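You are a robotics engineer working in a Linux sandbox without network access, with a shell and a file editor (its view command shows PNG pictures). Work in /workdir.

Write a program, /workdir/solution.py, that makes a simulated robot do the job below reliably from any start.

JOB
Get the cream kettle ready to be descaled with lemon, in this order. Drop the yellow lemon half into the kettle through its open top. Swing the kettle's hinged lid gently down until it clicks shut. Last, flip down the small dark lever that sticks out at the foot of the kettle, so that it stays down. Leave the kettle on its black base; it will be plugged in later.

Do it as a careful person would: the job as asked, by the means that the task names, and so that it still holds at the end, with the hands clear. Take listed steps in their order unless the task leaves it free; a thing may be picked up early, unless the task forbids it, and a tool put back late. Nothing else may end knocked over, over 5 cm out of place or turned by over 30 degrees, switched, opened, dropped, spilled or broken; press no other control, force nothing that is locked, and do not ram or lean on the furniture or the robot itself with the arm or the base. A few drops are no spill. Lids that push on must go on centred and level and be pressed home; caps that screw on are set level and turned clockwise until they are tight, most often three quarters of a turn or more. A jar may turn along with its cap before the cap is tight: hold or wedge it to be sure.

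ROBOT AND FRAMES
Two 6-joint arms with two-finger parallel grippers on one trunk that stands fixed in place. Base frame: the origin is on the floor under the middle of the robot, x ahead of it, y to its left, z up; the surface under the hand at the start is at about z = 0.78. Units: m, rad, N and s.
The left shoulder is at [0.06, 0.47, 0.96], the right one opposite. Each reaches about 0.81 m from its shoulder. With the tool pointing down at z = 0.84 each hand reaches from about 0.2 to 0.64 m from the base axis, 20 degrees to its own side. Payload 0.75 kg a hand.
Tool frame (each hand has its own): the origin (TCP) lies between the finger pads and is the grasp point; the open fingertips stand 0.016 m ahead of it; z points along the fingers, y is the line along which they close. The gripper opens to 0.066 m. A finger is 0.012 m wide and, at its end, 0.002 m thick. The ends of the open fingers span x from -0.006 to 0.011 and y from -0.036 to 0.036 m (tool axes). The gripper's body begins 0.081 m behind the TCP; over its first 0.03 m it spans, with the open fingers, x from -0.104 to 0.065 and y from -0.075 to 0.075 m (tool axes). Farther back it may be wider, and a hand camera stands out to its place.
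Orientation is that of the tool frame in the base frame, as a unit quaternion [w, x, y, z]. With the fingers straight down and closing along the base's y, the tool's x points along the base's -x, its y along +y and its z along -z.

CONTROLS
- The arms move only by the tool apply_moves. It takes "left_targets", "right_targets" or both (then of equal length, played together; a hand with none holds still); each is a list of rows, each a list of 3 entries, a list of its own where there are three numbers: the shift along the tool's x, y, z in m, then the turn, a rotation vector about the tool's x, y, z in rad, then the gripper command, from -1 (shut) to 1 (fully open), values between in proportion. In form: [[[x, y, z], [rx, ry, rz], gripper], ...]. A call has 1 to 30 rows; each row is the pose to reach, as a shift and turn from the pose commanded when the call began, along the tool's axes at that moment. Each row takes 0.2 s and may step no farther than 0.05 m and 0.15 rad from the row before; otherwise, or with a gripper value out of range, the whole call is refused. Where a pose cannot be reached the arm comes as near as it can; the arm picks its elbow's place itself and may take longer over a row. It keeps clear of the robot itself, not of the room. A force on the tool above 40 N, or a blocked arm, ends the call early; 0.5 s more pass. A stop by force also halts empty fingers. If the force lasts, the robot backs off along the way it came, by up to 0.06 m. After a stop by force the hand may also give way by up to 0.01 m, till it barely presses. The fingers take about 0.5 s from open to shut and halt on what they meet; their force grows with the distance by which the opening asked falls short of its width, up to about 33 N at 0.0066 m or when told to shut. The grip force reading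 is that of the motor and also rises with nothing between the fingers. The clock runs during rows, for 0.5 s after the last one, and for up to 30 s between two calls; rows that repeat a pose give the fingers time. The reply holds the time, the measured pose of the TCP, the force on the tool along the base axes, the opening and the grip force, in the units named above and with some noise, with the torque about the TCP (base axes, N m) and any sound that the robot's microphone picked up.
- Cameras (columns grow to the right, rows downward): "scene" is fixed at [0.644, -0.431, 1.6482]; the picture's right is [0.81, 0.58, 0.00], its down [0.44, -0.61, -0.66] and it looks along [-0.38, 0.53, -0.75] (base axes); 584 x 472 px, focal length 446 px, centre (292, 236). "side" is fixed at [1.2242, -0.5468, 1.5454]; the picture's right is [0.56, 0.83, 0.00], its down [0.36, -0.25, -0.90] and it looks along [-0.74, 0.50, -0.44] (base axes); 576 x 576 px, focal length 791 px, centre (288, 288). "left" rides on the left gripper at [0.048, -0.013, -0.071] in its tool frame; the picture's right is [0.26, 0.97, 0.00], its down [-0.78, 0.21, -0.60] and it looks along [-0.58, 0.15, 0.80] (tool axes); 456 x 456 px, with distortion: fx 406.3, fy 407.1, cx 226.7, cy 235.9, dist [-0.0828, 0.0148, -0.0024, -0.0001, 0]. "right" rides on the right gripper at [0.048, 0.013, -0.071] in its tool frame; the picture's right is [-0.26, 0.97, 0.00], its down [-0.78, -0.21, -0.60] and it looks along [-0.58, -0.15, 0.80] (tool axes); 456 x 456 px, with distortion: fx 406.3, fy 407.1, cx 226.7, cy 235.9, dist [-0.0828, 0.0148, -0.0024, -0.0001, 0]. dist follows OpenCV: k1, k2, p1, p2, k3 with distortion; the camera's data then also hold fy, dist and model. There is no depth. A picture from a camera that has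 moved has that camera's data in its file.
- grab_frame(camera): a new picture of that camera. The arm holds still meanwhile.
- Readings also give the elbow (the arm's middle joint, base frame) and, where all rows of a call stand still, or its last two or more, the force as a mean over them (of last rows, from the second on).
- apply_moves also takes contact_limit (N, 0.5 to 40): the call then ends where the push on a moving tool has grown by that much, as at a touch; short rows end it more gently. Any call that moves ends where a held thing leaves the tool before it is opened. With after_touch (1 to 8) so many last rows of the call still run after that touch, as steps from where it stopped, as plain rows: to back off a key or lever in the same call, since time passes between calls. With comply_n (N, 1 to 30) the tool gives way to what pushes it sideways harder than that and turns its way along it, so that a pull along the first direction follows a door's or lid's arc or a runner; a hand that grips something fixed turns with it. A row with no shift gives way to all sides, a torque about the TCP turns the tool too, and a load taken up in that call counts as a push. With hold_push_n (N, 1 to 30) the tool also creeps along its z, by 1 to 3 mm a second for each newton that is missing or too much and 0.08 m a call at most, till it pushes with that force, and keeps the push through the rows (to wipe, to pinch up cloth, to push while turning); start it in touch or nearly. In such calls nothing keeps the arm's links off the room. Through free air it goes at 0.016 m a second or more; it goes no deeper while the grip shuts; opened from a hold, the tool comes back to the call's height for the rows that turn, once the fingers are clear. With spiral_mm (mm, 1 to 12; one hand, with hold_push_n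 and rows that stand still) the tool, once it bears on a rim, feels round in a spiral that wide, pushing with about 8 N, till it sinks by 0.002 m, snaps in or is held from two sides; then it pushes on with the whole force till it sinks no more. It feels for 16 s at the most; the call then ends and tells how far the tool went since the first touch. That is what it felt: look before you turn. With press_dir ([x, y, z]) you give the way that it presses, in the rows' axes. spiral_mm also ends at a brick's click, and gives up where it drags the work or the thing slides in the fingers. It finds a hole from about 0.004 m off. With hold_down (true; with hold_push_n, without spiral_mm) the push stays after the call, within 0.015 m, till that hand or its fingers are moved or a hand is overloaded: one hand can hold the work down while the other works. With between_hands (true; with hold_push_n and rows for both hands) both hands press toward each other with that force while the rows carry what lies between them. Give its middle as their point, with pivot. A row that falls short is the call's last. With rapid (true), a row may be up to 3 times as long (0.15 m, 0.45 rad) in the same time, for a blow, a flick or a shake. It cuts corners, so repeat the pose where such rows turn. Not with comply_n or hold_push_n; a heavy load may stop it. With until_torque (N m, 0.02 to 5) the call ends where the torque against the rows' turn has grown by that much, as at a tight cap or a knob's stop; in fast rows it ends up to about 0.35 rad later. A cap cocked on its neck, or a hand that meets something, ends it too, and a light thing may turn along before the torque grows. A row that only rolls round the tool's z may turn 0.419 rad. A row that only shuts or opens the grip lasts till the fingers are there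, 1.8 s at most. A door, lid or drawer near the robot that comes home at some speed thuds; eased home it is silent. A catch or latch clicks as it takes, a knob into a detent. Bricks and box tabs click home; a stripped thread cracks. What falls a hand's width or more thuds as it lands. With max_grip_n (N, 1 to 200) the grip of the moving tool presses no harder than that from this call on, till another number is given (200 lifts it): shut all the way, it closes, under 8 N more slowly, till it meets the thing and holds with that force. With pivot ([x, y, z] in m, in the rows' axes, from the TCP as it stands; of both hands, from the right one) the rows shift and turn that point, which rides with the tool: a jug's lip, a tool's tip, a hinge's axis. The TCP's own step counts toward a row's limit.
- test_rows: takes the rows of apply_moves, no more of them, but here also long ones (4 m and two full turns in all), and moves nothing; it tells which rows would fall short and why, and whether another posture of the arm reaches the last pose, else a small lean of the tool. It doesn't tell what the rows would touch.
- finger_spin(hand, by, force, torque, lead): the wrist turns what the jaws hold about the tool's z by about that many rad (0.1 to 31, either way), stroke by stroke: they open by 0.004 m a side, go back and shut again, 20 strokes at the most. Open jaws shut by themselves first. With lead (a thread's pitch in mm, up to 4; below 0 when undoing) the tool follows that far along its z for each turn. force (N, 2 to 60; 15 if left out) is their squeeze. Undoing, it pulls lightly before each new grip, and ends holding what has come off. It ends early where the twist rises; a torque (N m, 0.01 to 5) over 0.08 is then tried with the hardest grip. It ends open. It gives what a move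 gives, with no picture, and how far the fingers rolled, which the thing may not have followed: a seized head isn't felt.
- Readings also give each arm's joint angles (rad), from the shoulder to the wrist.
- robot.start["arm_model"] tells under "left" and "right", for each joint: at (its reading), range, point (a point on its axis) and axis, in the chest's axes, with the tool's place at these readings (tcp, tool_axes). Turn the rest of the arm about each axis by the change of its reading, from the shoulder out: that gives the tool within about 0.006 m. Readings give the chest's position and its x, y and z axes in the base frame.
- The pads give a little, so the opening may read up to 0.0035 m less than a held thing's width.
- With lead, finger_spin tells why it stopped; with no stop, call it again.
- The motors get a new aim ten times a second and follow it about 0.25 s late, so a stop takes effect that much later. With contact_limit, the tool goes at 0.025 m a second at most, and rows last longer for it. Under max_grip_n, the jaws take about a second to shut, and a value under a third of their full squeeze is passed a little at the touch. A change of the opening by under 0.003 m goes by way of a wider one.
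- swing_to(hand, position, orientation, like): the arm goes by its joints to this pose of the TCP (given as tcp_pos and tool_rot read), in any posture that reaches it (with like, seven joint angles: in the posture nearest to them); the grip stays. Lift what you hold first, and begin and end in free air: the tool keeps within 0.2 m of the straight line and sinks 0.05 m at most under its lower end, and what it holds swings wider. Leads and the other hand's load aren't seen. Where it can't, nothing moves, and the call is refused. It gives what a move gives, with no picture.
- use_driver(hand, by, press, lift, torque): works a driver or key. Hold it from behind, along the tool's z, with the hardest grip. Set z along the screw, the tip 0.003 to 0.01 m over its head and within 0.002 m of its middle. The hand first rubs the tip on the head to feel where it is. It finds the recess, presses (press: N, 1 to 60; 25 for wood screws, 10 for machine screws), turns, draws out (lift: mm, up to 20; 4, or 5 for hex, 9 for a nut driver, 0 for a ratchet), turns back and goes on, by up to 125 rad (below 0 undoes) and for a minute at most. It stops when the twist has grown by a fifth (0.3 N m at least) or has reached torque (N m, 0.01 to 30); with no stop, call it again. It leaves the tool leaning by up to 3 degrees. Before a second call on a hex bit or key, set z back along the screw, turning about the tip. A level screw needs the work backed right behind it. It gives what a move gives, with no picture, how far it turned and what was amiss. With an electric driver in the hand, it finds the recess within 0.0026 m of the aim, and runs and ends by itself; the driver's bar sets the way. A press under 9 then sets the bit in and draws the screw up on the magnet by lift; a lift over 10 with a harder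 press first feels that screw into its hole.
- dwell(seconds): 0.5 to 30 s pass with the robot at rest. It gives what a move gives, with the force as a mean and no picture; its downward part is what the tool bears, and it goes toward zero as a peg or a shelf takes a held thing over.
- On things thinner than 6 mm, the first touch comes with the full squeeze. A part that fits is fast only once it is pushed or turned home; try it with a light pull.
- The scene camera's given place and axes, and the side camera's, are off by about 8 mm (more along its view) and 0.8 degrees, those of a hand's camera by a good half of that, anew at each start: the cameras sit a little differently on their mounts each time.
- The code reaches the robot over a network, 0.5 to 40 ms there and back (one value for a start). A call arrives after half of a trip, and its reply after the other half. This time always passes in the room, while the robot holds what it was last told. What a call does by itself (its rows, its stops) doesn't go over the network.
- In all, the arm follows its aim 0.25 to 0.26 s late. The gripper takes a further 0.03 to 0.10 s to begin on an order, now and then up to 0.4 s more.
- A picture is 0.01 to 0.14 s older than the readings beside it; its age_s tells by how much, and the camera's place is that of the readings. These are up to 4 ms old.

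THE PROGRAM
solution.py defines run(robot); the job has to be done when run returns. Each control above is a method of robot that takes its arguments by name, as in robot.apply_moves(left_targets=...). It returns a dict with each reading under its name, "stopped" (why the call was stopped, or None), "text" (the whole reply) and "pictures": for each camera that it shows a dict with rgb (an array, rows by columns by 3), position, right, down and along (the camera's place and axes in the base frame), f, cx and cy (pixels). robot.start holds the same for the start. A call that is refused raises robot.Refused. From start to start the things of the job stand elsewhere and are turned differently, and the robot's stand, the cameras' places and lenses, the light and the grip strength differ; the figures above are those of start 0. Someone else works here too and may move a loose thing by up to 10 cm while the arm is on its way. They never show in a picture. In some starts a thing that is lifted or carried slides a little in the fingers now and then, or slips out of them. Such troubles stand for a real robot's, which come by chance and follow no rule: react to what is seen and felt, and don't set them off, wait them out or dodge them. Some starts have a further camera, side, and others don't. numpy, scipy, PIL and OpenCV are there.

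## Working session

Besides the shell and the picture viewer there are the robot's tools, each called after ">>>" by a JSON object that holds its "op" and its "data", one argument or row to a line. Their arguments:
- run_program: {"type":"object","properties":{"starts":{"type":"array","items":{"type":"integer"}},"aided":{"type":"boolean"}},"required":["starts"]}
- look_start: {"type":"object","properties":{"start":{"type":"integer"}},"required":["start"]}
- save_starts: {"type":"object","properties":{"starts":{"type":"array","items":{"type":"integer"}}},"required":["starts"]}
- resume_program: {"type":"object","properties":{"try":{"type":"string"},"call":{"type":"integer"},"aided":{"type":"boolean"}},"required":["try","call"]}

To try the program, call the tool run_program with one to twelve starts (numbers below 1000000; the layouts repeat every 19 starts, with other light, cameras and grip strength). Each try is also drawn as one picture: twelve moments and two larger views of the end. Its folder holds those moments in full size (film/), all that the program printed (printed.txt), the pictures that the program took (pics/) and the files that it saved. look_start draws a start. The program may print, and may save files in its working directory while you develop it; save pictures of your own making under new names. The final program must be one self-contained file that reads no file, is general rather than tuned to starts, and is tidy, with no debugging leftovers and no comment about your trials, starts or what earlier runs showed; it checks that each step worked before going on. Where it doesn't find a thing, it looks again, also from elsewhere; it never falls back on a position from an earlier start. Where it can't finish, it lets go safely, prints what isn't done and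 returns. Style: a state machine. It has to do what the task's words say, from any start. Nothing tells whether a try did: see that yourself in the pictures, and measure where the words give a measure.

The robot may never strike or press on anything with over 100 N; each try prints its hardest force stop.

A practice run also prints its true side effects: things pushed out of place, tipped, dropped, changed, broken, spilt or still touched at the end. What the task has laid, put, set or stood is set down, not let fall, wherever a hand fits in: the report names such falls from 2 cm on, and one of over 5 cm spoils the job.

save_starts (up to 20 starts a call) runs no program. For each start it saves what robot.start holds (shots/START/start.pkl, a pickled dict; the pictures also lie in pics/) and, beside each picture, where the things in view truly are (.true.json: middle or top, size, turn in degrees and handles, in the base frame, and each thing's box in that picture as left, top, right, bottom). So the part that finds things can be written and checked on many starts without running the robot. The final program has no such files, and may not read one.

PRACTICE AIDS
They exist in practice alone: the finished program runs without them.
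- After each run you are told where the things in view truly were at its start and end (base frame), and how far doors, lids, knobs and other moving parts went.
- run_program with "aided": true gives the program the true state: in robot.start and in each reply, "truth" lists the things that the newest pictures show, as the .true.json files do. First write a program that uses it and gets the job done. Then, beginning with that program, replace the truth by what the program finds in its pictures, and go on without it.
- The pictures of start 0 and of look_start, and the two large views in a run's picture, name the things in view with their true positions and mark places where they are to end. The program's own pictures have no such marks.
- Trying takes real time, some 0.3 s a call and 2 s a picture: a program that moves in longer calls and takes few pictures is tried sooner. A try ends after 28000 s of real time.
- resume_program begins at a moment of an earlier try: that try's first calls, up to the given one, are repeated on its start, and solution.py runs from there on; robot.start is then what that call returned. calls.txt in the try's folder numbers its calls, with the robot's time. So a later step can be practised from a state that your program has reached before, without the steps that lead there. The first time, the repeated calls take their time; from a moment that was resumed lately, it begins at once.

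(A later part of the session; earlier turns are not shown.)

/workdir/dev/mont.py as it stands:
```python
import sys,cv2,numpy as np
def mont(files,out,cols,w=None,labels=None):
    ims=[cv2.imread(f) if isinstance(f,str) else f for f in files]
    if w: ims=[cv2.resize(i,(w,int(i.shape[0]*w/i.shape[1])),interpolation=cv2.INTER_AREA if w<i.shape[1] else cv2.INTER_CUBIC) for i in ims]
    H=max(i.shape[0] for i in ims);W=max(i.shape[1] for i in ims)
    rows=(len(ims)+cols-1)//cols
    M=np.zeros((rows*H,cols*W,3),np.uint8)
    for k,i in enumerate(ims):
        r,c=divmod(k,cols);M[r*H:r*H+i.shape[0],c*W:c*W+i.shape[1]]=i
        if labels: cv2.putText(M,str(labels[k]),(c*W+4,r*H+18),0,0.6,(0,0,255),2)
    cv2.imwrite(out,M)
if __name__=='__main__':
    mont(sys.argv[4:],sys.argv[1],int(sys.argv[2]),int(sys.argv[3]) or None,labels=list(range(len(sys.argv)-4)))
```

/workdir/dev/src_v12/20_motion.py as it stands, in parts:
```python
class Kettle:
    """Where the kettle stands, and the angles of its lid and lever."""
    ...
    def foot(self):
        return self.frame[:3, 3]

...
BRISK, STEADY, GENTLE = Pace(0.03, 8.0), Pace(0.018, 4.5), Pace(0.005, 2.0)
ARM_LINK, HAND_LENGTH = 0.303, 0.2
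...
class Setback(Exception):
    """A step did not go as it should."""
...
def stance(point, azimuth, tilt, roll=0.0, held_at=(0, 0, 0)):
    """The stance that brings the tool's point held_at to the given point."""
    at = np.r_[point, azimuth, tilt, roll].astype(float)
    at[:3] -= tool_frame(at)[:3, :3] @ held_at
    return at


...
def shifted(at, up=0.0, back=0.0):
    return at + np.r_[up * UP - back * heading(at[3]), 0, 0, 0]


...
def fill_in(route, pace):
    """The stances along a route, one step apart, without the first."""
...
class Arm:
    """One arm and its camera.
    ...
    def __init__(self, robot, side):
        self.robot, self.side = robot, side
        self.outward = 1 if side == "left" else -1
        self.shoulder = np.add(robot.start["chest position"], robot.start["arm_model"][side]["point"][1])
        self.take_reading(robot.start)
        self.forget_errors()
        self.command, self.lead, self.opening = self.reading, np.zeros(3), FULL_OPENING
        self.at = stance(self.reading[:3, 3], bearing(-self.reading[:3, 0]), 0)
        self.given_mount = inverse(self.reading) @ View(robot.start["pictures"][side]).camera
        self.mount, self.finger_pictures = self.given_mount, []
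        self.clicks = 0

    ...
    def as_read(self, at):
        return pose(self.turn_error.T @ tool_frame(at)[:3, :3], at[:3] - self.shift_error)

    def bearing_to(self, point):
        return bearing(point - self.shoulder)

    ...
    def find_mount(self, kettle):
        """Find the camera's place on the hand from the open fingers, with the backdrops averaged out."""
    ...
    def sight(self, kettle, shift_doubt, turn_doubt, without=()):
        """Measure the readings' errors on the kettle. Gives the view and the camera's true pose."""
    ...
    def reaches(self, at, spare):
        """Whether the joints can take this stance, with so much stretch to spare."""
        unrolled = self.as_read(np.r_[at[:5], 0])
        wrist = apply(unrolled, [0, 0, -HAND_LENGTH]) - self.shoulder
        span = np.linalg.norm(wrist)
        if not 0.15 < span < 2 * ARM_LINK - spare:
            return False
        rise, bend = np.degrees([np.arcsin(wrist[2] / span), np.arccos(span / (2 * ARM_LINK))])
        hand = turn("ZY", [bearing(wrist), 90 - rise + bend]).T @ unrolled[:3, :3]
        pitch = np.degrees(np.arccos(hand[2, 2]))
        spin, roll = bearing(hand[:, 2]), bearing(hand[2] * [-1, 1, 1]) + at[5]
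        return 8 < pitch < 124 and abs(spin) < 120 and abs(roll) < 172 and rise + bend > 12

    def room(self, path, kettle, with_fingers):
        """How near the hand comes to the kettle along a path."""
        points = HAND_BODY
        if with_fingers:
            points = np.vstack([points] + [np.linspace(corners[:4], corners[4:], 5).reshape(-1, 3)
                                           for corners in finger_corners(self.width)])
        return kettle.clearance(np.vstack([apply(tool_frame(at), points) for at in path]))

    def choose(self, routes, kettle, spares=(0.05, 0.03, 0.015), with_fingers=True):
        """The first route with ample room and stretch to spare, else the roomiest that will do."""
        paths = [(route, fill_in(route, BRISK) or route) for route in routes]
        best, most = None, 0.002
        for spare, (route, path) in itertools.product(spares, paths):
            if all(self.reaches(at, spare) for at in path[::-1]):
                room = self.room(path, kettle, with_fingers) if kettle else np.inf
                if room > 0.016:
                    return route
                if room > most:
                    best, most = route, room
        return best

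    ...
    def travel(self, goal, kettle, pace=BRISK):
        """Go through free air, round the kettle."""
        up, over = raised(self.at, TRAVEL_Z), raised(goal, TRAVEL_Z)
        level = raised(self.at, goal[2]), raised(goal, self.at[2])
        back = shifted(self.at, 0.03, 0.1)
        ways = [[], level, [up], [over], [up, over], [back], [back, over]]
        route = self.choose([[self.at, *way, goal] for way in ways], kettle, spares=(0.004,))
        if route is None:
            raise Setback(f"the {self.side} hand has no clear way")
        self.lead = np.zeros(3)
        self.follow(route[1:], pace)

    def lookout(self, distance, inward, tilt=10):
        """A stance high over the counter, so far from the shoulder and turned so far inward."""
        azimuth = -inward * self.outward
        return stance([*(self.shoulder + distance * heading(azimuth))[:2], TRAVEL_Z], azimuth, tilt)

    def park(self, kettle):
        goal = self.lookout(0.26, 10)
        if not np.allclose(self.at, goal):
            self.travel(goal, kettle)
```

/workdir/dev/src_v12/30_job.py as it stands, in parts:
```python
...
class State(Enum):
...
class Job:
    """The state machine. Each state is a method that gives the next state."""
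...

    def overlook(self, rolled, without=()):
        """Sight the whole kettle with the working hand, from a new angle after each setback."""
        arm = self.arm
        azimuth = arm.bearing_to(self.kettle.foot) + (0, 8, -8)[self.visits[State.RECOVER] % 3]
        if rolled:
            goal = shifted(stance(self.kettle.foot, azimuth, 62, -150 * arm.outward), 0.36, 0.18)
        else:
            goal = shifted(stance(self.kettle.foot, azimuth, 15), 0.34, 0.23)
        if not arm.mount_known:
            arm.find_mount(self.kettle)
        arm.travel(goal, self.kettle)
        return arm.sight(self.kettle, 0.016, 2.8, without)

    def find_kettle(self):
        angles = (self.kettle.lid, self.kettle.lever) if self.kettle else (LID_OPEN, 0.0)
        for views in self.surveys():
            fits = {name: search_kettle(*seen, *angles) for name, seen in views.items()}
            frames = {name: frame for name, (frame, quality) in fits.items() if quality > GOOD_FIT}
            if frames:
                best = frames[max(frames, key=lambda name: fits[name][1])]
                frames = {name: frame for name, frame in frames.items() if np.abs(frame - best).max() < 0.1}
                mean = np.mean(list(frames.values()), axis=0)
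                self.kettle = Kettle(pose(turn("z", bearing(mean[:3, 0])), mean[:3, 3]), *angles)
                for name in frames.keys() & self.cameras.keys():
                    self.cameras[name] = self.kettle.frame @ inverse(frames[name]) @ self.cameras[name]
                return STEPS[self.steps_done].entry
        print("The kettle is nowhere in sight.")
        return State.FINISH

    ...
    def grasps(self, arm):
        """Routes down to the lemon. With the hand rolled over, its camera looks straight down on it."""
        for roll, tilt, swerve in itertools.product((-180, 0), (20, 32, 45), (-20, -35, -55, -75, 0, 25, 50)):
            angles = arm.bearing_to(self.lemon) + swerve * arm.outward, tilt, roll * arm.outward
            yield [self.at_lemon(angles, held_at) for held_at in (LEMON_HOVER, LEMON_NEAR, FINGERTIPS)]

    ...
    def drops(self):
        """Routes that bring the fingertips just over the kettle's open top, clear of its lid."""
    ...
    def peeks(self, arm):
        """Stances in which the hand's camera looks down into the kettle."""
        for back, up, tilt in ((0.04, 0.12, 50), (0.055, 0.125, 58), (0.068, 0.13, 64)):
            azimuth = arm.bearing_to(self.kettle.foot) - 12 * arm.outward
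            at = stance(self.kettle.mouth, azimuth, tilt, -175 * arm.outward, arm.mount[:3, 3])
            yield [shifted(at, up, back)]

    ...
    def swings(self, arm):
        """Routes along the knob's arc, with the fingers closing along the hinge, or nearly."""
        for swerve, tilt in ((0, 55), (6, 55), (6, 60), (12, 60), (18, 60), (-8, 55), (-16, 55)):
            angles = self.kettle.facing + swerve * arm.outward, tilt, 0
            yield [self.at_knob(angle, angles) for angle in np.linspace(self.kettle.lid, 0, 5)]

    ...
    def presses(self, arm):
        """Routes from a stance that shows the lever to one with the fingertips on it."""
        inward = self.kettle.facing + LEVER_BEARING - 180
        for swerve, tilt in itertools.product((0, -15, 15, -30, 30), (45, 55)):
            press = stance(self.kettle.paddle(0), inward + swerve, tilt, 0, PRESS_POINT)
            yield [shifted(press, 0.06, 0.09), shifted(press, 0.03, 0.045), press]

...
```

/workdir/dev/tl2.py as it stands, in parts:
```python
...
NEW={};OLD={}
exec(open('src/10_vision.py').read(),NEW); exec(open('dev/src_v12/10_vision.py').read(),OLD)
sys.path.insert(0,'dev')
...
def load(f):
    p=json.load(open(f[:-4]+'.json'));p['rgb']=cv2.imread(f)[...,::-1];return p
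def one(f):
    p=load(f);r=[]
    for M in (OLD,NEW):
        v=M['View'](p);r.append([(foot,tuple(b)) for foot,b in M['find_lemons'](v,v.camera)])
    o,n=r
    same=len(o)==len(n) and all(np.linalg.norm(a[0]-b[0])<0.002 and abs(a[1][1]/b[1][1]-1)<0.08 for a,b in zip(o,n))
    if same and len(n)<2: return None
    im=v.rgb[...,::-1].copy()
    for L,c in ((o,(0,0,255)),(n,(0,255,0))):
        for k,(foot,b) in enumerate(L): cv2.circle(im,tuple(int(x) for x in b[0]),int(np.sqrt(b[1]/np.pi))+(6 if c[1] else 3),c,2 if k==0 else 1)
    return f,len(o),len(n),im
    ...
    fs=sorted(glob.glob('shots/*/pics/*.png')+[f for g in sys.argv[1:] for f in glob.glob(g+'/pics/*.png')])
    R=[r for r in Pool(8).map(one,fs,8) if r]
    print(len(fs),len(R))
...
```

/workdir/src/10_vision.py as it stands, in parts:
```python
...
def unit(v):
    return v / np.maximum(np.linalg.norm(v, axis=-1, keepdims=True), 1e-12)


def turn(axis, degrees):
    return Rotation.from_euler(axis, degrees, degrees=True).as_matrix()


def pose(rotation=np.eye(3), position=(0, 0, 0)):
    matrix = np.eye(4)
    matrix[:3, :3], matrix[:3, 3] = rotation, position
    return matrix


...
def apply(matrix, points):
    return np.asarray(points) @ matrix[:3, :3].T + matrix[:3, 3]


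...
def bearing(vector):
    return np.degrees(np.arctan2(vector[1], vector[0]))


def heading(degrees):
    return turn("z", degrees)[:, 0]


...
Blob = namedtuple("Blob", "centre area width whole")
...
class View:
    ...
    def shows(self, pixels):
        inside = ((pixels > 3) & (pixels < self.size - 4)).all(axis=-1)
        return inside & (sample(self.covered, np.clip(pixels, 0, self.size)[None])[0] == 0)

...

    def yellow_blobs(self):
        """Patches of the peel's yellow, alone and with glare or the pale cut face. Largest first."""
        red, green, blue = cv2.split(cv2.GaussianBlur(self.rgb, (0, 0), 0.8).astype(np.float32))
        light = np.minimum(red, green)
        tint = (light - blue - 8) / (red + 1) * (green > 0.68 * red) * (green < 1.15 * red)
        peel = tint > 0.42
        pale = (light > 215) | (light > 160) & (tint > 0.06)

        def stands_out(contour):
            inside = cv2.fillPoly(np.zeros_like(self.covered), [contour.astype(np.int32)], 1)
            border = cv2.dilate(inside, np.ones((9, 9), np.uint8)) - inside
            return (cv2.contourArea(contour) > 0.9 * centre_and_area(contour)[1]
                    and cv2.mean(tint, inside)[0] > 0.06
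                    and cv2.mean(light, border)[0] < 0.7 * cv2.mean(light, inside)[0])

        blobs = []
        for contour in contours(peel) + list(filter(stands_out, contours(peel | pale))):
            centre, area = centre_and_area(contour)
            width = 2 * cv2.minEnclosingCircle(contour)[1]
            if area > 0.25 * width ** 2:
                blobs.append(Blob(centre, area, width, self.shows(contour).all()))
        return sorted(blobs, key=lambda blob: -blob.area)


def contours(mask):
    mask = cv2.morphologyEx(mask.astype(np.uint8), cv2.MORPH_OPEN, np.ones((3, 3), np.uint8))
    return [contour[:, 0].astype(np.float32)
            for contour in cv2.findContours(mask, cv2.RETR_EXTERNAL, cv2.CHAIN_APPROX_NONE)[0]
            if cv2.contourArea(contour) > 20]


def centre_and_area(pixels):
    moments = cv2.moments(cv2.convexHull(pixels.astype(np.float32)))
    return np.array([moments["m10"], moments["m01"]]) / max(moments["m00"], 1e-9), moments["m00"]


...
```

View /workdir/viz/m.png

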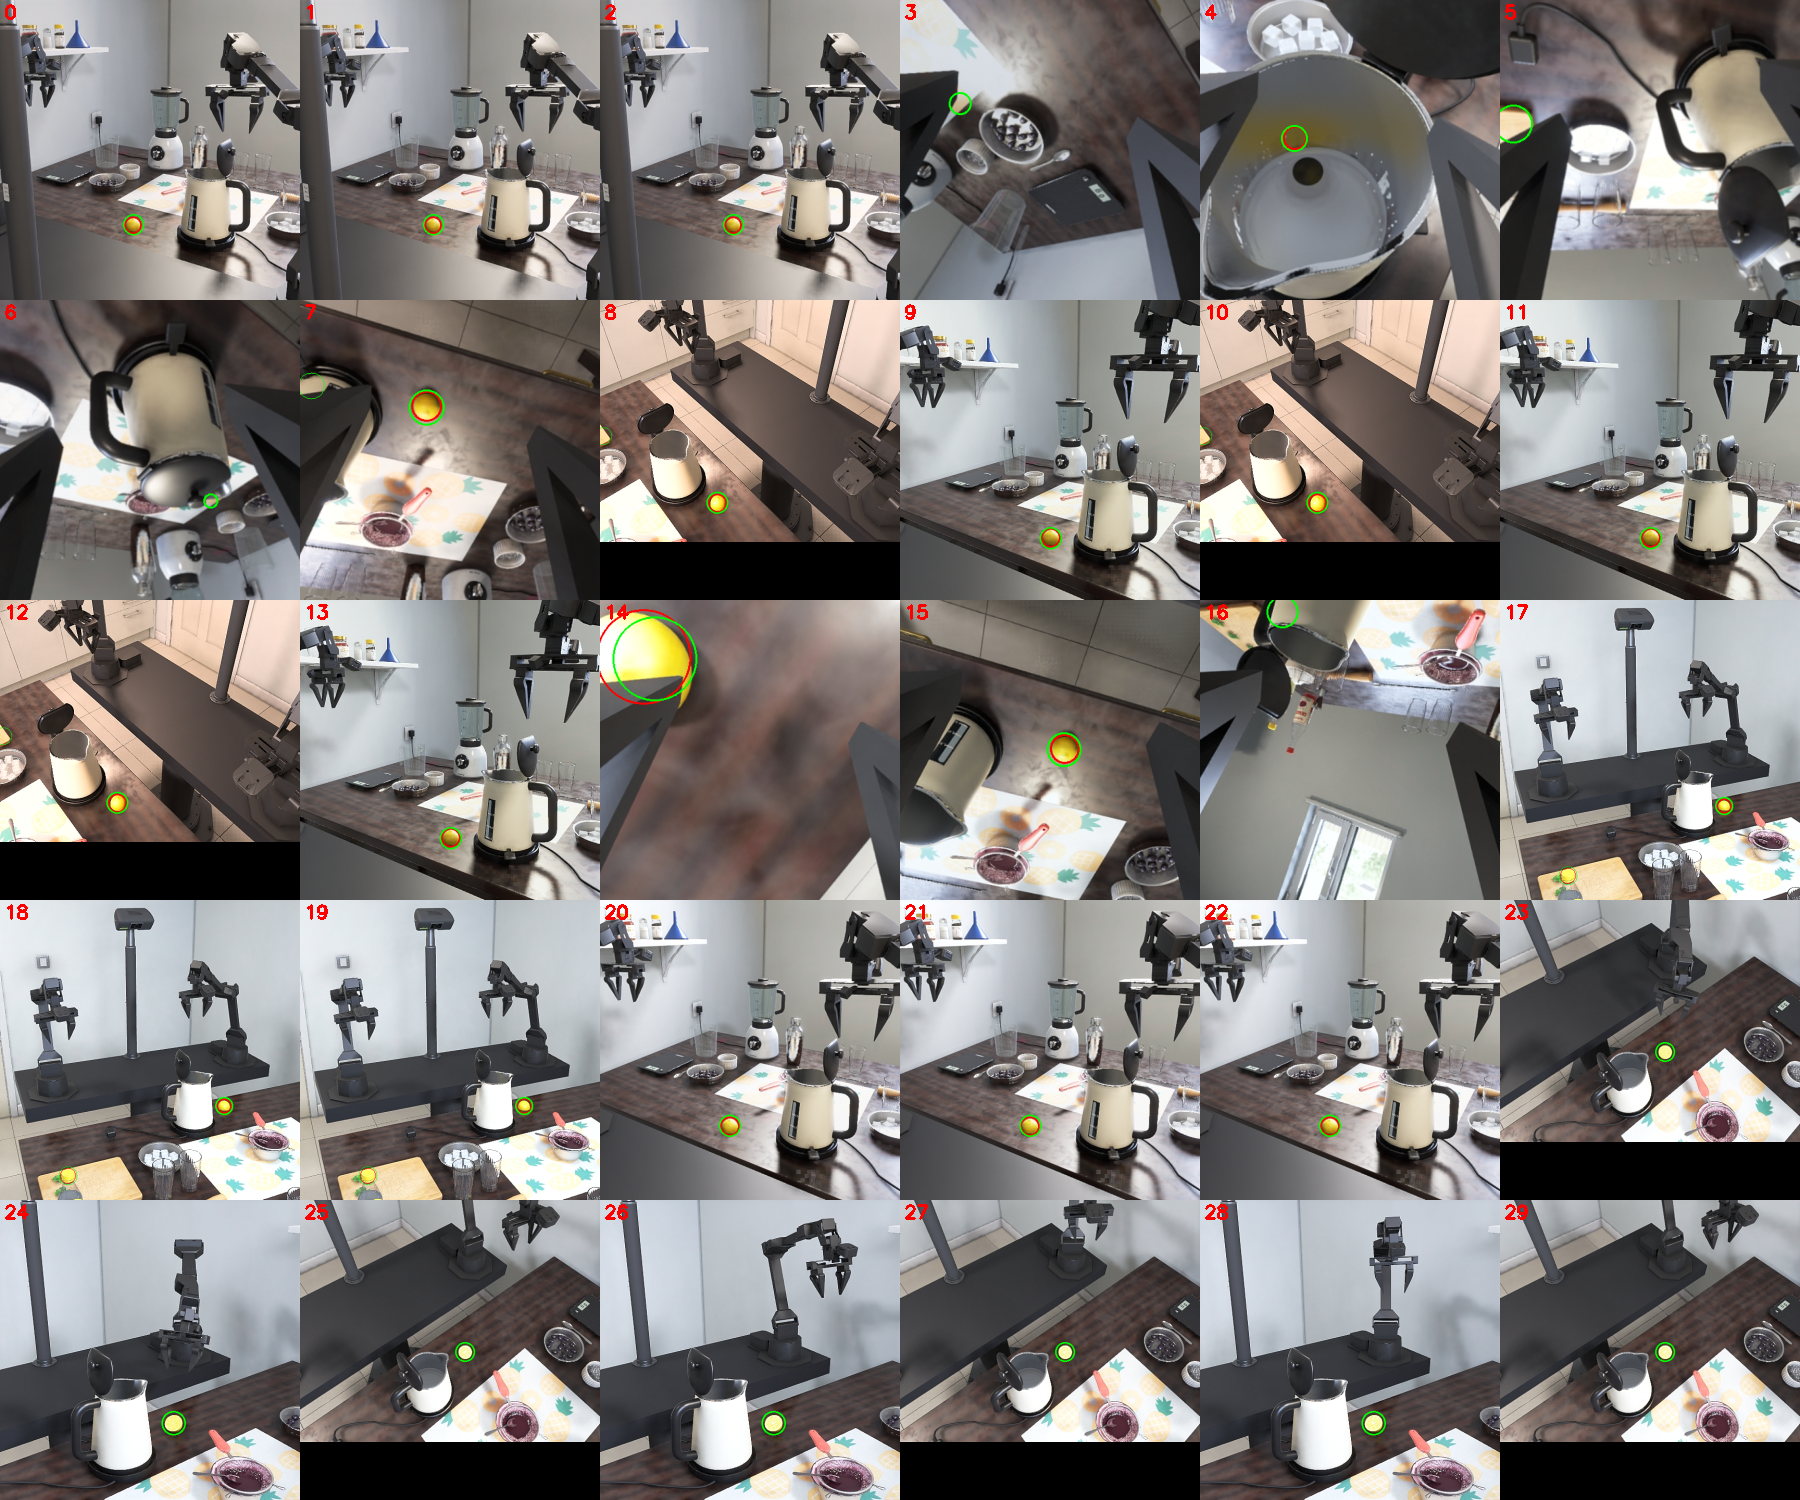

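```bash
cd /workdir; export OMP_NUM_THREADS=1; python - <<'EOF'
s=open('src/10_vision.py').read()
a=s.index('        def stands_out(contour):'); b=s.index('def contours(mask):')
s=s[:a]+'''        blobs = []
        for mask, contour in ((mask, contour) for mask in (peel, peel | pale) for contour in contours(mask)):
            centre, area = centre_and_area(contour)
            blob = Blob(centre, area, 2 * cv2.minEnclosingCircle(contour)[1], self.shows(contour).all())
            inside = cv2.fillPoly(np.zeros_like(self.covered), [contour.astype(np.int32)], 1)
            border = cv2.dilate(inside, np.ones((9, 9), np.uint8)) - inside
            mean_tint, fullness = cv2.mean(tint, inside)[0], area / blob.width ** 2
            stands_out = (cv2.contourArea(contour) > 0.85 * area
                          and cv2.mean(light, border)[0] < 0.7 * cv2.mean(light, inside)[0])
            is_peel = fullness > 0.25 and (mask is peel or stands_out and mean_tint > 0.35)
            is_face = fullness > 0.55 and blob.whole and stands_out and mean_tint > 0.06
            if is_peel or is_face:
                blobs.append(blob)
        return sorted(blobs, key=lambda blob: -blob.area)


'''+s[b:]
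open('src/10_vision.py','w').write(s)
EOF
sed -i 's/Pool(8).map(one,fs,8)/map(one,fs)/; s/abs(a\[1\]\[1\]\/b\[1\]\[1\]-1)<0.08/abs(a[1][1]\/b[1][1]-1)<0.12/; s/<0.002 and/<0.004 and/' dev/tl2.py; python dev/tl2.py 'runs/01*'
```

```text
1033 21
0 runs/010_start8/pics/035_left.png 1 1
1 runs/011_start3/pics/022_left.png 1 1
2 runs/012_start202/pics/000_side.png 2 2
3 runs/012_start202/pics/002_side.png 2 2
4 runs/012_start202/pics/004_side.png 2 2
5 runs/012_start207/pics/037_scene.png 0 1
6 runs/012_start207/pics/038_side.png 0 1
7 runs/012_start207/pics/041_scene.png 0 1
8 runs/012_start207/pics/042_side.png 0 1
9 runs/012_start207/pics/047_scene.png 0 1
10 runs/012_start207/pics/048_side.png 0 1
11 runs/012_start207/pics/050_scene.png 0 1
12 runs/012_start207/pics/051_side.png 0 1
13 runs/012_start207/pics/056_left.png 1 1
14 runs/012_start207/pics/061_left.png 1 1
15 runs/012_start207/pics/087_left.png 7 6
16 runs/012_start211/pics/022_left.png 1 1
17 shots/100/pics/000_left.png 1 1
18 shots/123/pics/000_side.png 1 1
19 shots/128/pics/000_scene.png 1 1
20 shots/138/pics/000_left.png 1 1
```

View /workdir/viz/m.png

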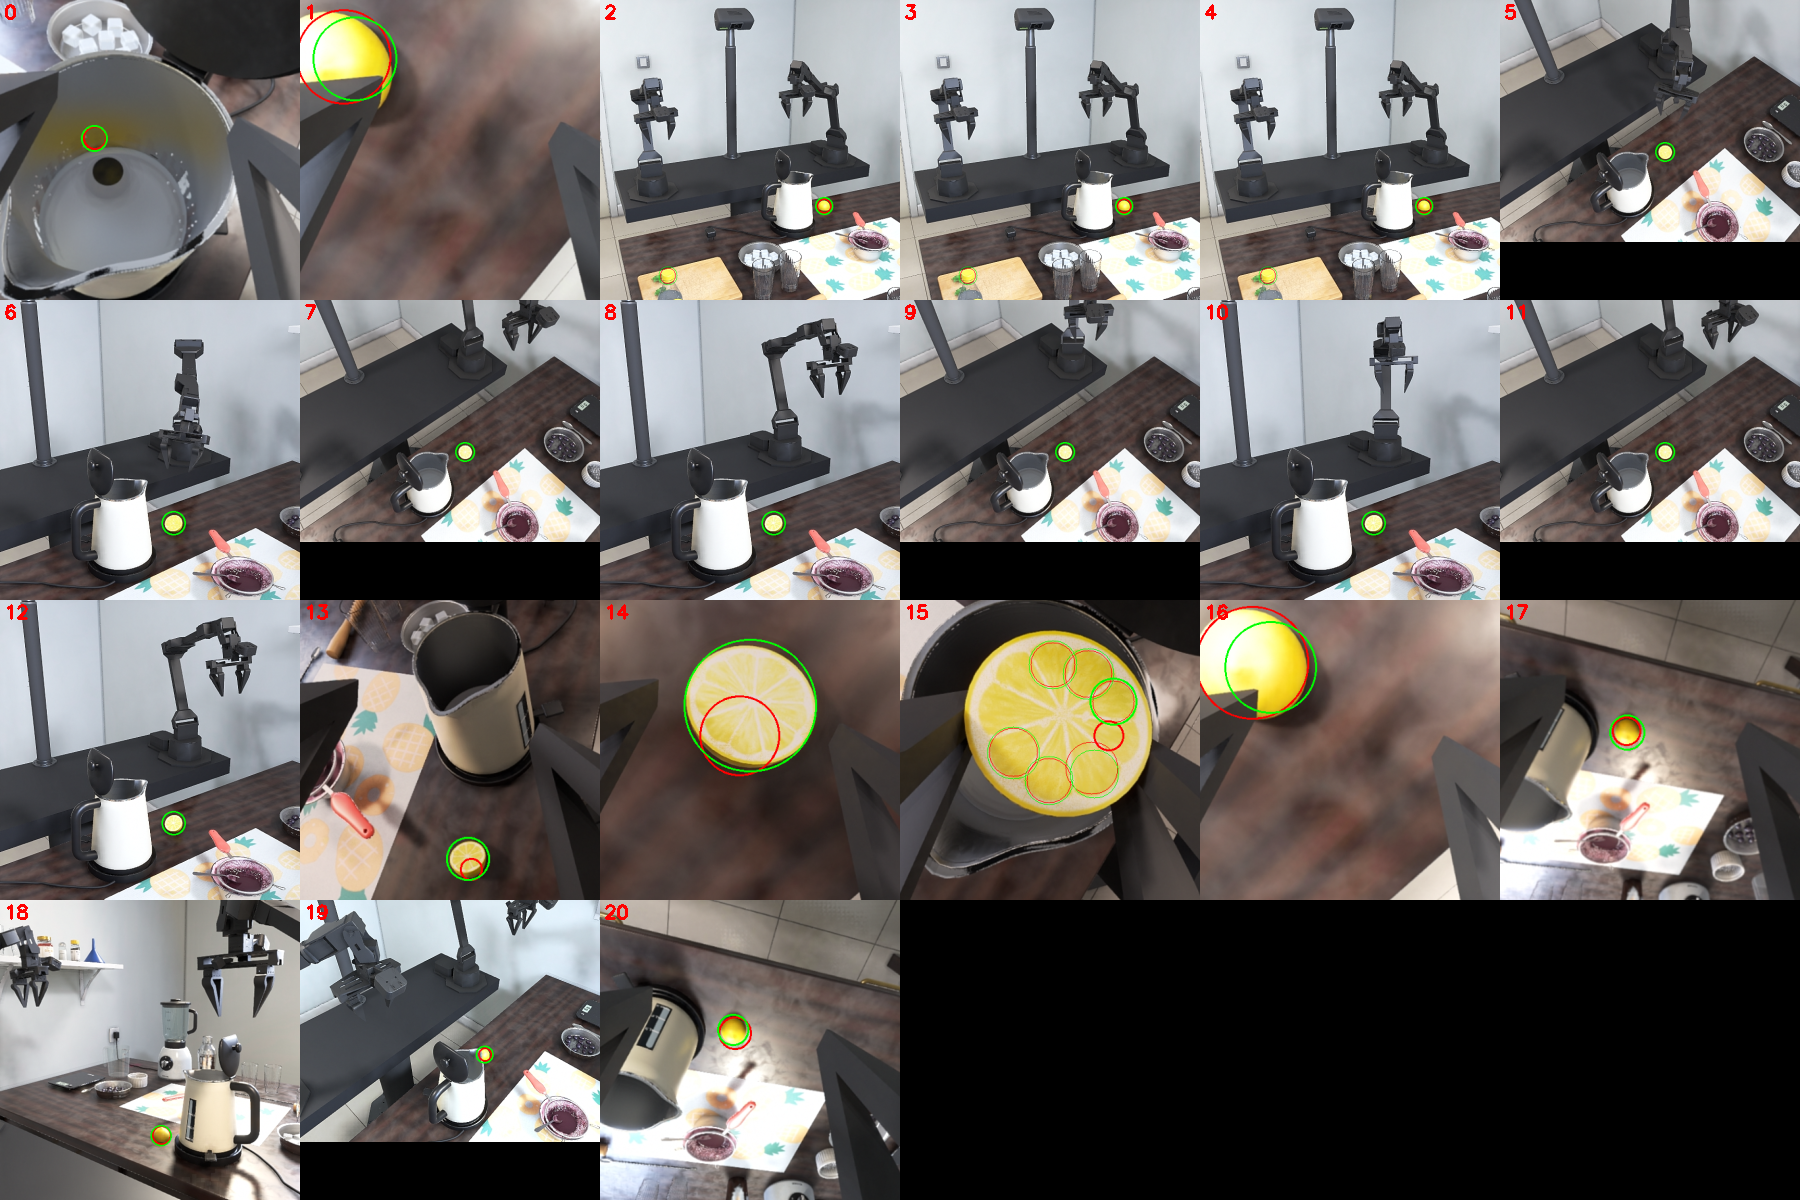

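```bash
cd /workdir; export OMP_NUM_THREADS=1; python - <<'EOF'
s=open('src/10_vision.py').read()
a=s.index('    def yellow_blobs(self):'); b=s.index('def contours(mask):')
s=s[:a]+'''    def yellow_blobs(self):
        """Patches of yellow peel, alone and with their glare, and pale cut faces. Largest first."""
        red, green, blue = cv2.split(cv2.GaussianBlur(self.rgb, (0, 0), 0.8).astype(np.float32))
        light = np.minimum(red, green)
        tint = (light - blue - 8) / (red + 1) * (green > 0.68 * red) * (green < 1.15 * red)
        peel = tint > 0.42
        peel_or_pale = peel | (light > 215) | (light > 160) & (tint > 0.06)
        blobs = []
        for mask in (peel, peel_or_pale):
            for contour in contours(mask):
                centre, area = centre_and_area(contour)
                blob = Blob(centre, area, 2 * cv2.minEnclosingCircle(contour)[1], self.shows(contour).all())
                inside = cv2.fillPoly(np.zeros_like(self.covered), [contour.astype(np.int32)], 1)
                border = cv2.dilate(inside, np.ones((9, 9), np.uint8)) - inside
                mean_tint, fullness = cv2.mean(tint, inside)[0], area / blob.width ** 2
                convex = cv2.contourArea(contour) > 0.85 * area
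                is_peel = fullness > 0.25 and (mask is peel or convex and mean_tint > 0.35)
                is_face = (fullness > 0.55 and convex and blob.whole and mean_tint > 0.06
                           and cv2.mean(light, border)[0] < 0.7 * cv2.mean(light, inside)[0])
                if is_peel or is_face:
                    blobs.append(blob)
        return sorted(blobs, key=lambda blob: -blob.area)


'''+s[b:]
open('src/10_vision.py','w').write(s)
EOF
python dev/tl2.py 'runs/01*' | tail -30; cat dev/tplan.py; tail -3 runs/012_start207/log.txt
```

```text
1033 19
0 runs/010_start8/pics/035_left.png 1 1
1 runs/011_start3/pics/022_left.png 1 1
2 runs/012_start202/pics/000_side.png 2 2
3 runs/012_start202/pics/002_side.png 2 2
4 runs/012_start202/pics/004_side.png 2 2
5 runs/012_start207/pics/037_scene.png 0 1
6 runs/012_start207/pics/038_side.png 0 1
7 runs/012_start207/pics/041_scene.png 0 1
8 runs/012_start207/pics/042_side.png 0 1
9 runs/012_start207/pics/047_scene.png 0 1
10 runs/012_start207/pics/048_side.png 0 1
11 runs/012_start207/pics/050_scene.png 0 1
12 runs/012_start207/pics/051_side.png 0 1
13 runs/012_start207/pics/056_left.png 1 1
14 runs/012_start207/pics/061_left.png 1 1
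15 runs/012_start207/pics/087_left.png 7 6
16 runs/012_start211/pics/022_left.png 1 1
17 shots/100/pics/000_left.png 1 1
18 shots/128/pics/000_scene.png 1 1
import pickle,json,types,time
exec(open('src/10_vision.py').read()+open('src/20_motion.py').read()+open('src/30_job.py').read())
for s in range(19):
    d=pickle.load(open(f'shots/{s}/start.pkl','rb'));t={x['name']:x for x in json.load(open(f'shots/{s}/pics/000_scene.true.json'))['things']}
    t.update({x['name']:x for x in json.load(open(f'shots/{s}/pics/000_side.true.json'))['things']})
    job=Job(types.SimpleNamespace(start=d));job.kettle=k=Kettle(pose(turn('z',90),np.array(t['kettle lid']['pivot'])*[1,1,0]+[0,.062,.78]));job.lemon=np.r_[t['lemon half']['centre'][:2],.78]
    L,R=job.arms;t0=time.time();k0=Kettle(k.frame,0)
    g=L.choose(job.grasps(L),k,.012);sw=R.choose(job.swings(R),k0,.02,False);pr=R.choose(job.presses(R),k,.02,False)
    print(s,k.foot[:2],job.lemon[:2],'grasp',g[0][3:].round()-[round(L.bearing_to(job.lemon)),0,0],round(L.room(g,k),3),'swing',sw and sw[0][3:],sw and round(R.room(sw,k0,False),3),'press',pr and pr[0][3:],pr and round(R.room(pr,k,False),3),round(time.time()-t0,2))
140 t=211.5 r n=14 p=[ 0.316  -0.426   1.1585] miss=[-0.1 -1.3 -1.5] lead=[0. 0. 0.] ang=[10. 10.  0.] w=0.0659 gf=0.0 F=[-8.2, -0.6, -11.4] 
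maxF 23.1
kettle [ 0.4142 -0.0579  0.78  ] 89.5
```

```bash
cd /workdir; export OMP_NUM_THREADS=1; cat > dev/tplan.py <<'EOF'
import pickle,json,types,time,sys
exec(open('src/10_vision.py').read()+open('src/20_motion.py').read()+open('src/30_job.py').read())
rng=np.random.default_rng(int(sys.argv[1]) if len(sys.argv)>1 else 0)
def follow(self,route,pace): self.at=route[-1]
Arm.follow=follow
Arm.sight=lambda *a,**k:None
fails=Counter();tot=Counter()
def why(arm,goal,k):
    p=fill_in([arm.at,goal],BRISK)
    return ''.join('.' if arm.reaches(a,.004) else 'x' for a in [arm.at]+p), round(arm.room(p,k,True),3)
for s in range(19):
    d=pickle.load(open(f'shots/{s}/start.pkl','rb'));t={x['name']:x for x in json.load(open(f'shots/{s}/pics/000_scene.true.json'))['things']}
    t.update({x['name']:x for x in json.load(open(f'shots/{s}/pics/000_side.true.json'))['things']})
    job=Job(types.SimpleNamespace(start=d));job.kettle=k=Kettle(pose(turn('z',90+rng.normal()*3),np.array(t['kettle lid']['pivot'])*[1,1,0]+[0,.062,.78]))
    job.lemon=np.r_[t['lemon half']['centre'][:2],.78]
    if s%2: job.lemon[:2]+=heading(rng.uniform(0,360))[:2]*0.1
    for arm in job.arms:
        arm.mount=arm.mount.copy()
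        arm.turn_error=Rotation.from_rotvec(unit(rng.normal(size=3))*np.radians(rng.uniform(2,6))).as_matrix();arm.shift_error=rng.normal(size=3)*.005
        S={'start':arm.at.copy(),'park':arm.lookout(.26,10)}
        for i,pl in enumerate(((0.2, 35), (0.3, 60), (0.4, 45), (0.36, 15))): S[f'survey{i}']=arm.lookout(*pl)
        S['mount3']=arm.lookout(.24+.09,40,45);S['mount5']=arm.lookout(.24+.11,-15,55)
        az=arm.bearing_to(k.foot)+rng.choice([0,8,-8])
        if arm.side=='left':
            S['overR']=shifted(stance(k.foot,az,62,-150*arm.outward),.36,.18)
            g=arm.choose(job.grasps(arm),k)
            if g is None: print(s,'no grasp',job.lemon,k.foot)
            else:
                S['hover']=g[0];job.picked_at=g[2];job.arm=arm;S['lift']=shifted(g[2],.05)
                dr=arm.choose(job.drops(),k);pk=arm.choose(job.peeks(arm),k)
                if dr is None or pk is None: print(s,'no drop/peek',dr is None,pk is None,g[0][3:])
                else: S['predrop']=dr[0];S['drop']=dr[-1];S['peek']=pk[0]
        else:
            S['over']=shifted(stance(k.foot,az,15),.34,.23)
            sw=arm.choose(job.swings(arm),Kettle(k.frame,0),with_fingers=False);pr=arm.choose(job.presses(arm),k,with_fingers=False)
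            if sw is None or pr is None: print(s,'no swing/press',sw is None,pr is None)
            else: S['knob']=shifted(sw[0],.025,.15);S['lever']=pr[0]
        for a,b in itertools.permutations(S,2):
            if b in('start','lift','drop') or rng.random()<.5: continue
            arm.at=S[a];tot[a,b]+=1
            try: arm.travel(S[b],k)
            except Setback:
                fails[arm.side,a,b]+=1
                if fails[arm.side,a,b]==1: print(s,arm.side,a,b,*why(arm,S[b],k))
print(sum(fails.values()),sum(tot.values()),fails.most_common(20))
EOF
time python dev/tplan.py | tail -70
```

```text
0 left start overR ....................xxx 0.13
0 left park overR ...................xxx 0.13
0 left mount3 overR .................xxx 0.13
0 left mount5 overR .................xxxxx 0.13
0 left overR park xxx................... 0.141
0 left overR survey0 xx................... 0.144
0 left overR survey2 xx................... 0.135
0 left overR survey3 xx.................... 0.137
0 left overR mount3 xxx................. 0.138
0 left overR hover xxx........ 0.108
0 left overR predrop xx.... 0.084
0 left overR peek xxx..... 0.036
0 left hover overR ........xxx 0.108
0 left drop overR .....xxx 0.043
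0 left peek overR .....xxx 0.05
0 right start survey3 xx....... 0.137
4 left survey0 overR ...................xx 0.13
4 left survey3 overR ....................xx 0.13
4 left overR mount5 xxx................... 0.139
5 no grasp [0.55422935 0.06517253 0.78      ] [0.52 0.   0.78]
5 left survey1 overR .....................x 0.13
6 left predrop overR ......x 0.09
7 left start survey3 xx.......... 0.219
7 left start predrop xx........................ 0.084
7 left start peek xxx....................... 0.036
7 left lift overR .........xxxxx 0.128
8 left park predrop .........................x 0.084
8 left survey2 overR ....................x 0.13
8 left survey3 predrop ........................x 0.084
8 left mount5 predrop ....................xx.xx 0.084
8 left peek predrop .....x 0.05
9 no grasp [0.50967189 0.00802093 0.78      ] [ 0.47 -0.05  0.78]
67 2226 [(('left', 'park', 'overR'), 5), (('left', 'mount3', 'overR'), 5), (('left', 'mount5', 'overR'), 4), (('left', 'overR', 'survey0'), 4), (('left', 'survey3', 'overR'), 4), (('left', 'start', 'overR'), 3), (('left', 'overR', 'park'), 3), (('left', 'hover', 'overR'), 3), (('left', 'survey0', 'overR'), 3), (('left', 'overR', 'mount5'), 3), (('left', 'survey1', 'overR'), 3), (('left', 'overR', 'survey3'), 2), (('left', 'overR', 'mount3'), 2), (('left', 'overR', 'predrop'), 2), (('left', 'overR', 'peek'), 2), (('left', 'drop', 'overR'), 2), (('left', 'predrop', 'overR'), 2), (('left', 'start', 'predrop'), 2), (('left', 'survey2', 'overR'), 2), (('left', 'overR', 'survey2'), 1)]
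real	0m36.295s
user	0m35.273s
sys	0m0.950s
```

```bash
cd /workdir; export OMP_NUM_THREADS=1; cat > dev/t.py <<'EOF'
import pickle,json,types,time,sys
exec(open('src/10_vision.py').read()+open('src/20_motion.py').read()+open('src/30_job.py').read())
def joints(self,at):
    unrolled = self.as_read(np.r_[at[:5], 0])
    wrist = apply(unrolled, [0, 0, -HAND_LENGTH]) - self.shoulder
    span = np.linalg.norm(wrist)
    rise, bend = np.degrees([np.arcsin(wrist[2] / span), np.arccos(min(1,span / (2 * ARM_LINK)))])
    hand = turn("ZY", [bearing(wrist), 90 - rise + bend]).T @ unrolled[:3, :3]
    pitch = np.degrees(np.arccos(hand[2, 2]))
    spin, roll = bearing(hand[:, 2]), bearing(hand[2] * [-1, 1, 1]) + at[5]
    return np.round([1000*(2*ARM_LINK-span),pitch,spin,roll,rise+bend]).astype(int).tolist()
for s in range(19):
    d=pickle.load(open(f'shots/{s}/start.pkl','rb'));t={x['name']:x for x in json.load(open(f'shots/{s}/pics/000_scene.true.json'))['things']}
    t.update({x['name']:x for x in json.load(open(f'shots/{s}/pics/000_side.true.json'))['things']})
    if s==0: print(np.degrees(d['arm_model']['left']['range']).round().tolist())
    job=Job(types.SimpleNamespace(start=d));job.kettle=k=Kettle(pose(turn('z',90),np.array(t['kettle lid']['pivot'])*[1,1,0]+[0,.062,.78]))
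    job.lemon=np.r_[t['lemon half']['centre'][:2],.78];L,R=job.arms
    g=L.choose(job.grasps(L),k);job.picked_at=g[2];dr=L.choose(job.drops(),k);pk=L.choose(job.peeks(L),k)
    print(s,k.foot[:2].round(2),'start',joints(L,L.at),joints(R,R.at),'overR',joints(L,shifted(stance(k.foot,L.bearing_to(k.foot),62,-150),.36,.18)),'predrop',joints(L,dr[0]),'drop',joints(L,dr[2]),'peek',joints(L,pk[0]))
EOF
python dev/t.py
```

```text
[[-175.0, 175.0], [-104.0, 70.0], [0.0, 0.0], [2.0, 178.0], [-175.0, 175.0], [-105.0, 126.0], [-175.0, 175.0]]
0 [ 0.47 -0.1 ] start [106, 117, 0, 0, 96] [43, 120, 0, 49, 74] overR [165, 23, 0, -150, 82] predrop [158, 27, -44, -127, 71] drop [61, 29, -29, -145, 44] peek [58, 30, -27, -143, 45]
1 [ 0.47 -0.05] start [126, 112, 0, 0, 98] [22, 121, 0, 60, 61] overR [195, 23, 0, -150, 89] predrop [165, 35, -29, -141, 76] drop [73, 36, -21, -152, 50] peek [74, 36, -20, -149, 50]
2 [ 0.52 -0.05] start [11, 124, 0, -60, 56] [36, 118, 0, 59, 67] overR [171, 23, 0, -150, 83] predrop [164, 26, -45, -126, 72] drop [68, 28, -31, -143, 46] peek [66, 29, -28, -142, 47]
3 [ 0.47 -0.05] start [123, 113, 0, 0, 97] [59, 115, 0, 49, 76] overR [196, 23, 0, -150, 89] predrop [165, 35, -29, -141, 76] drop [73, 36, -21, -152, 50] peek [74, 36, -20, -148, 50]
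4 [ 0.52 -0.05] start [10, 124, 0, -60, 55] [20, 121, 0, 60, 60] overR [171, 23, 0, -150, 83] predrop [164, 26, -45, -126, 72] drop [67, 28, -31, -144, 46] peek [66, 29, -28, -142, 47]
5 [0.52 0.  ] start [125, 112, 0, 0, 97] [33, 118, 0, 60, 66] overR [199, 23, 0, -150, 90] predrop [140, 46, -19, -151, 74] drop [50, 50, -14, -160, 47] peek [77, 35, -20, -148, 51]
6 [ 0.42 -0.05] start [126, 112, 0, 0, 98] [18, 122, 0, 60, 59] overR [217, 23, 0, -150, 95] predrop [161, 45, -20, -149, 78] drop [74, 46, -15, -158, 53] peek [101, 32, -22, -146, 56]
7 [ 0.52 -0.05] start [10, 125, 0, -60, 55] [49, 116, 0, 49, 72] overR [171, 23, 0, -150, 83] predrop [164, 26, -45, -126, 72] drop [67, 28, -31, -144, 46] peek [67, 28, -28, -141, 47]
8 [ 0.52 -0.1 ] start [126, 112, 0, 0, 98] [53, 115, 0, 49, 73] overR [141, 24, 0, -150, 76] predrop [154, 21, -69, -104, 66] drop [52, 22, -44, -132, 39] peek [30, 35, -23, -148, 37]
9 [ 0.47 -0.05] start [125, 112, 0, 0, 97] [57, 115, 0, 49, 75] overR [196, 22, 0, -150, 89] predrop [165, 35, -30, -141, 76] drop [74, 36, -21, -152, 50] peek [73, 36, -20, -149, 50]
10 [0.52 0.  ] start [31, 118, 0, -59, 65] [11, 124, 0, 60, 55] overR [199, 23, 0, -150, 90] predrop [140, 46, -19, -151, 74] drop [50, 50, -14, -160, 47] peek [78, 35, -20, -148, 51]
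11 [ 0.47 -0.05] start [125, 113, 0, 0, 97] [40, 117, 0, 50, 69] overR [196, 22, 0, -150, 89] predrop [165, 35, -30, -141, 76] drop [74, 36, -21, -152, 50] peek [75, 36, -20, -148, 50]
12 [0.47 0.  ] start [126, 112, 0, 0, 98] [26, 119, 0, 60, 63] overR [224, 23, 0, -150, 97] predrop [168, 44, -20, -149, 80] drop [82, 45, -15, -157, 55] peek [109, 31, -23, -145, 58]
13 [ 0.47 -0.05] start [127, 112, 0, 0, 98] [17, 122, 0, 60, 59] overR [196, 23, 0, -150, 89] predrop [165, 35, -29, -141, 76] drop [74, 36, -21, -152, 50] peek [74, 36, -20, -149, 50]
14 [ 0.47 -0.05] start [124, 113, 0, 0, 97] [35, 118, 0, 60, 67] overR [196, 22, 0, -150, 89] predrop [165, 35, -30, -141, 76] drop [73, 36, -21, -152, 50] peek [74, 36, -20, -148, 50]
15 [ 0.42 -0.1 ] start [125, 112, 0, 0, 98] [71, 114, 0, 49, 80] overR [187, 23, 0, -150, 87] predrop [156, 35, -29, -142, 74] drop [63, 38, -20, -153, 48] peek [63, 37, -19, -150, 48]
16 [ 0.42 -0.05] start [10, 124, 0, -60, 55] [37, 117, 0, 59, 68] overR [217, 23, 0, -150, 95] predrop [161, 45, -20, -149, 78] drop [74, 46, -15, -158, 53] peek [101, 32, -22, -146, 56]
17 [ 0.42 -0.05] start [12, 123, 0, -60, 56] [41, 117, 0, 50, 69] overR [217, 23, 0, -150, 95] predrop [161, 45, -20, -149, 78] drop [74, 46, -15, -158, 53] peek [100, 32, -22, -146, 56]
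18 [ 0.42 -0.05] start [124, 113, 0, 0, 97] [64, 114, 0, 49, 77] overR [217, 23, 0, -150, 95] predrop [162, 45, -20, -149, 79] drop [74, 46, -15, -158, 53] peek [102, 32, -22, -146, 56]
```

```bash
cd /workdir; export OMP_NUM_THREADS=1; python - <<'EOF'
s=open('src/20_motion.py').read()
s=s.replace('''        """Whether the joints can take this stance, with so much stretch to spare."""''','''        """Whether the joints can take this stance with so much stretch, and a degree per cm, to spare."""''')
s=s.replace('''        return 8 < pitch < 124 and abs(spin) < 120 and abs(roll) < 172 and rise + bend > 12''','''        return min(pitch - 8, 126 - pitch, 125 - abs(spin), 175 - abs(roll), rise + bend - 11) > 100 * spare''')
s=s.replace('''        paths = [(route, fill_in(route, BRISK) or route) for route in routes]
''','''        paths = [(route, [at for at in (route[0], *fill_in(route, BRISK)) if at is not self.at]) for route in routes]
''')
s=s.replace('''[back], [back, over]]''','''[back], [back, over], [up, self.parking]]''')
s=s.replace('''    def park(self, kettle):
        goal = self.lookout(0.26, 10)
        if not np.allclose(self.at, goal):
            self.travel(goal, kettle)''','''    def park(self, kettle):
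        if not np.allclose(self.at, self.parking):
            self.travel(self.parking, kettle)''')
s=s.replace('''        self.given_mount = inverse''','''        self.parking = self.lookout(0.26, 10)
        self.given_mount = inverse''')
open('src/20_motion.py','w').write(s)
s=open('src/30_job.py').read()
a=s.index('    def overlook(self'); b=s.index('    def find_kettle')
s=s[:a]+'''    def overlooks(self, arm, rolled):
        """Stances in which the hand's camera shows the whole kettle, from a new angle after each setback."""
        foot = self.kettle.foot
        for swerve in np.roll((0, 8, -8), self.visits[State.RECOVER]):
            azimuth = arm.bearing_to(foot) + swerve
            if rolled:
                yield [shifted(stance(foot, azimuth, 62, -150 * arm.outward), 0.36, 0.18)]
            else:
                yield [shifted(stance(foot, azimuth, 15), 0.34, 0.23)]

    def overlook(self, rolled, without=()):
        arm = self.arm
        if not arm.mount_known:
            arm.find_mount(self.kettle)
        route = arm.choose(self.overlooks(arm, rolled), self.kettle)
        if route is None:
            raise Setback(f"the {arm.side} hand can't get a view of the kettle")
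        arm.travel(route[0], self.kettle)
        return arm.sight(self.kettle, 0.016, 2.8, without)

'''+s[b:]
open('src/30_job.py','w').write(s)
s=open('dev/tplan.py').read()
s=s.replace("S['overR']=shifted(stance(k.foot,az,62,-150*arm.outward),.36,.18)","job.visits[State.RECOVER]=rng.integers(3);S['overR']=arm.choose(job.overlooks(arm,True),k)[0]")
s=s.replace("S['over']=shifted(stance(k.foot,az,15),.34,.23)","S['over']=arm.choose(job.overlooks(arm,False),k)[0]")
s=s.replace("if b in('start',","if a=='start' and 0 or b in('start',")
open('dev/tplan.py','w').write(s)
EOF
python dev/tplan.py 0 | tail; python dev/tplan.py 1 | tail;  python dev/tplan.py 2 | tail
cat > dev/tnear.py <<'EOF'
import pickle,json,types,time,sys
exec(open('src/10_vision.py').read()+open('src/20_motion.py').read()+open('src/30_job.py').read())
d=pickle.load(open('shots/0/start.pkl','rb'))
job=Job(types.SimpleNamespace(start=d));L,R=job.arms
for kx,ky in((.42,0),(.47,-.05),(.52,-.1)):
    job.kettle=k=Kettle(pose(turn('z',90),[kx,ky,.78]))
    for r in (.118,.135,.16,.2):
        o=[]
        for b in range(0,360,20):
            job.lemon=k.foot+r*heading(b);c='--'
            for arm in sorted(job.arms,key=lambda a:np.linalg.norm(a.shoulder-job.lemon)):
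                g=arm.choose(job.grasps(arm),k)
                if g is not None:
                    job.arm=arm;job.picked_at=g[2];dr=arm.choose(job.drops(),k)
                    c=arm.side[0]+('r' if g[0][5] else 'u') if dr is not None else arm.side[0]+'!';break
            o.append(c)
        print(kx,ky,r,*o)
EOF
python dev/tnear.py
```

```text
2 left start survey1 xx....... 0.234
2 left start survey2 xx..... 0.219
2 left start hover xxx...................... 0.075
2 left start peek xxxxxx.................... 0.036
11 no grasp [0.45139686 0.01039577 0.78      ] [ 0.47 -0.05  0.78]
13 right start survey1 xx....... 0.174
13 right start survey2 xx..... 0.117
13 right start survey3 xx.......... 0.138
17 left start predrop xx........................ 0.083
8 2266 [(('left', 'start', 'survey1'), 1), (('left', 'start', 'survey2'), 1), (('left', 'start', 'hover'), 1), (('left', 'start', 'peek'), 1), (('right', 'start', 'survey1'), 1), (('right', 'start', 'survey2'), 1), (('right', 'start', 'survey3'), 1), (('left', 'start', 'predrop'), 1)]
0 2292 []
2 left start peek xx........................ 0.031
11 left lift peek ........................ -0.038
2 2302 [(('left', 'start', 'peek'), 1), (('left', 'lift', 'peek'), 1)]
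0.42 0 0.118 -- -- lu lr lr lr lr lu lu lu r! r! r! r! r! r! r! --
0.42 0 0.135 -- lr lr lr lr lr lr lr lu lu r! r! r! r! r! r! r! r!
0.42 0 0.16 lu lr lr lr lr lr lr lr lr lr r! r! r! r! r! r! r! r!
0.42 0 0.2 -- lr lr lr lr lr lr lr lr lr r! r! r! r! r! r! r! r!
0.47 -0.05 0.118 -- -- -- lr lr lr lr lu r! r! r! r! r! r! r! r! -- --
0.47 -0.05 0.135 -- -- lr lr lr lr lr lr r! r! r! r! r! r! r! r! r! r!
0.47 -0.05 0.16 -- lr lr lr lr lr lr lr lr r! r! r! r! r! r! r! r! r!
0.47 -0.05 0.2 -- -- lr lr lr lr lr lr lr r! r! r! r! r! r! r! r! r!
0.52 -0.1 0.118 -- -- -- lu lr lr lr r! r! r! r! r! r! r! r! r! -- --
0.52 -0.1 0.135 -- -- -- lr lr lr lr r! r! r! r! r! r! r! r! r! r! --
0.52 -0.1 0.16 -- -- -- lr lr lr lr lr r! r! r! r! r! r! r! r! r! r!
0.52 -0.1 0.2 -- -- -- lr lr lr lr lr r! r! r! r! r! r! r! r! r! r!
```

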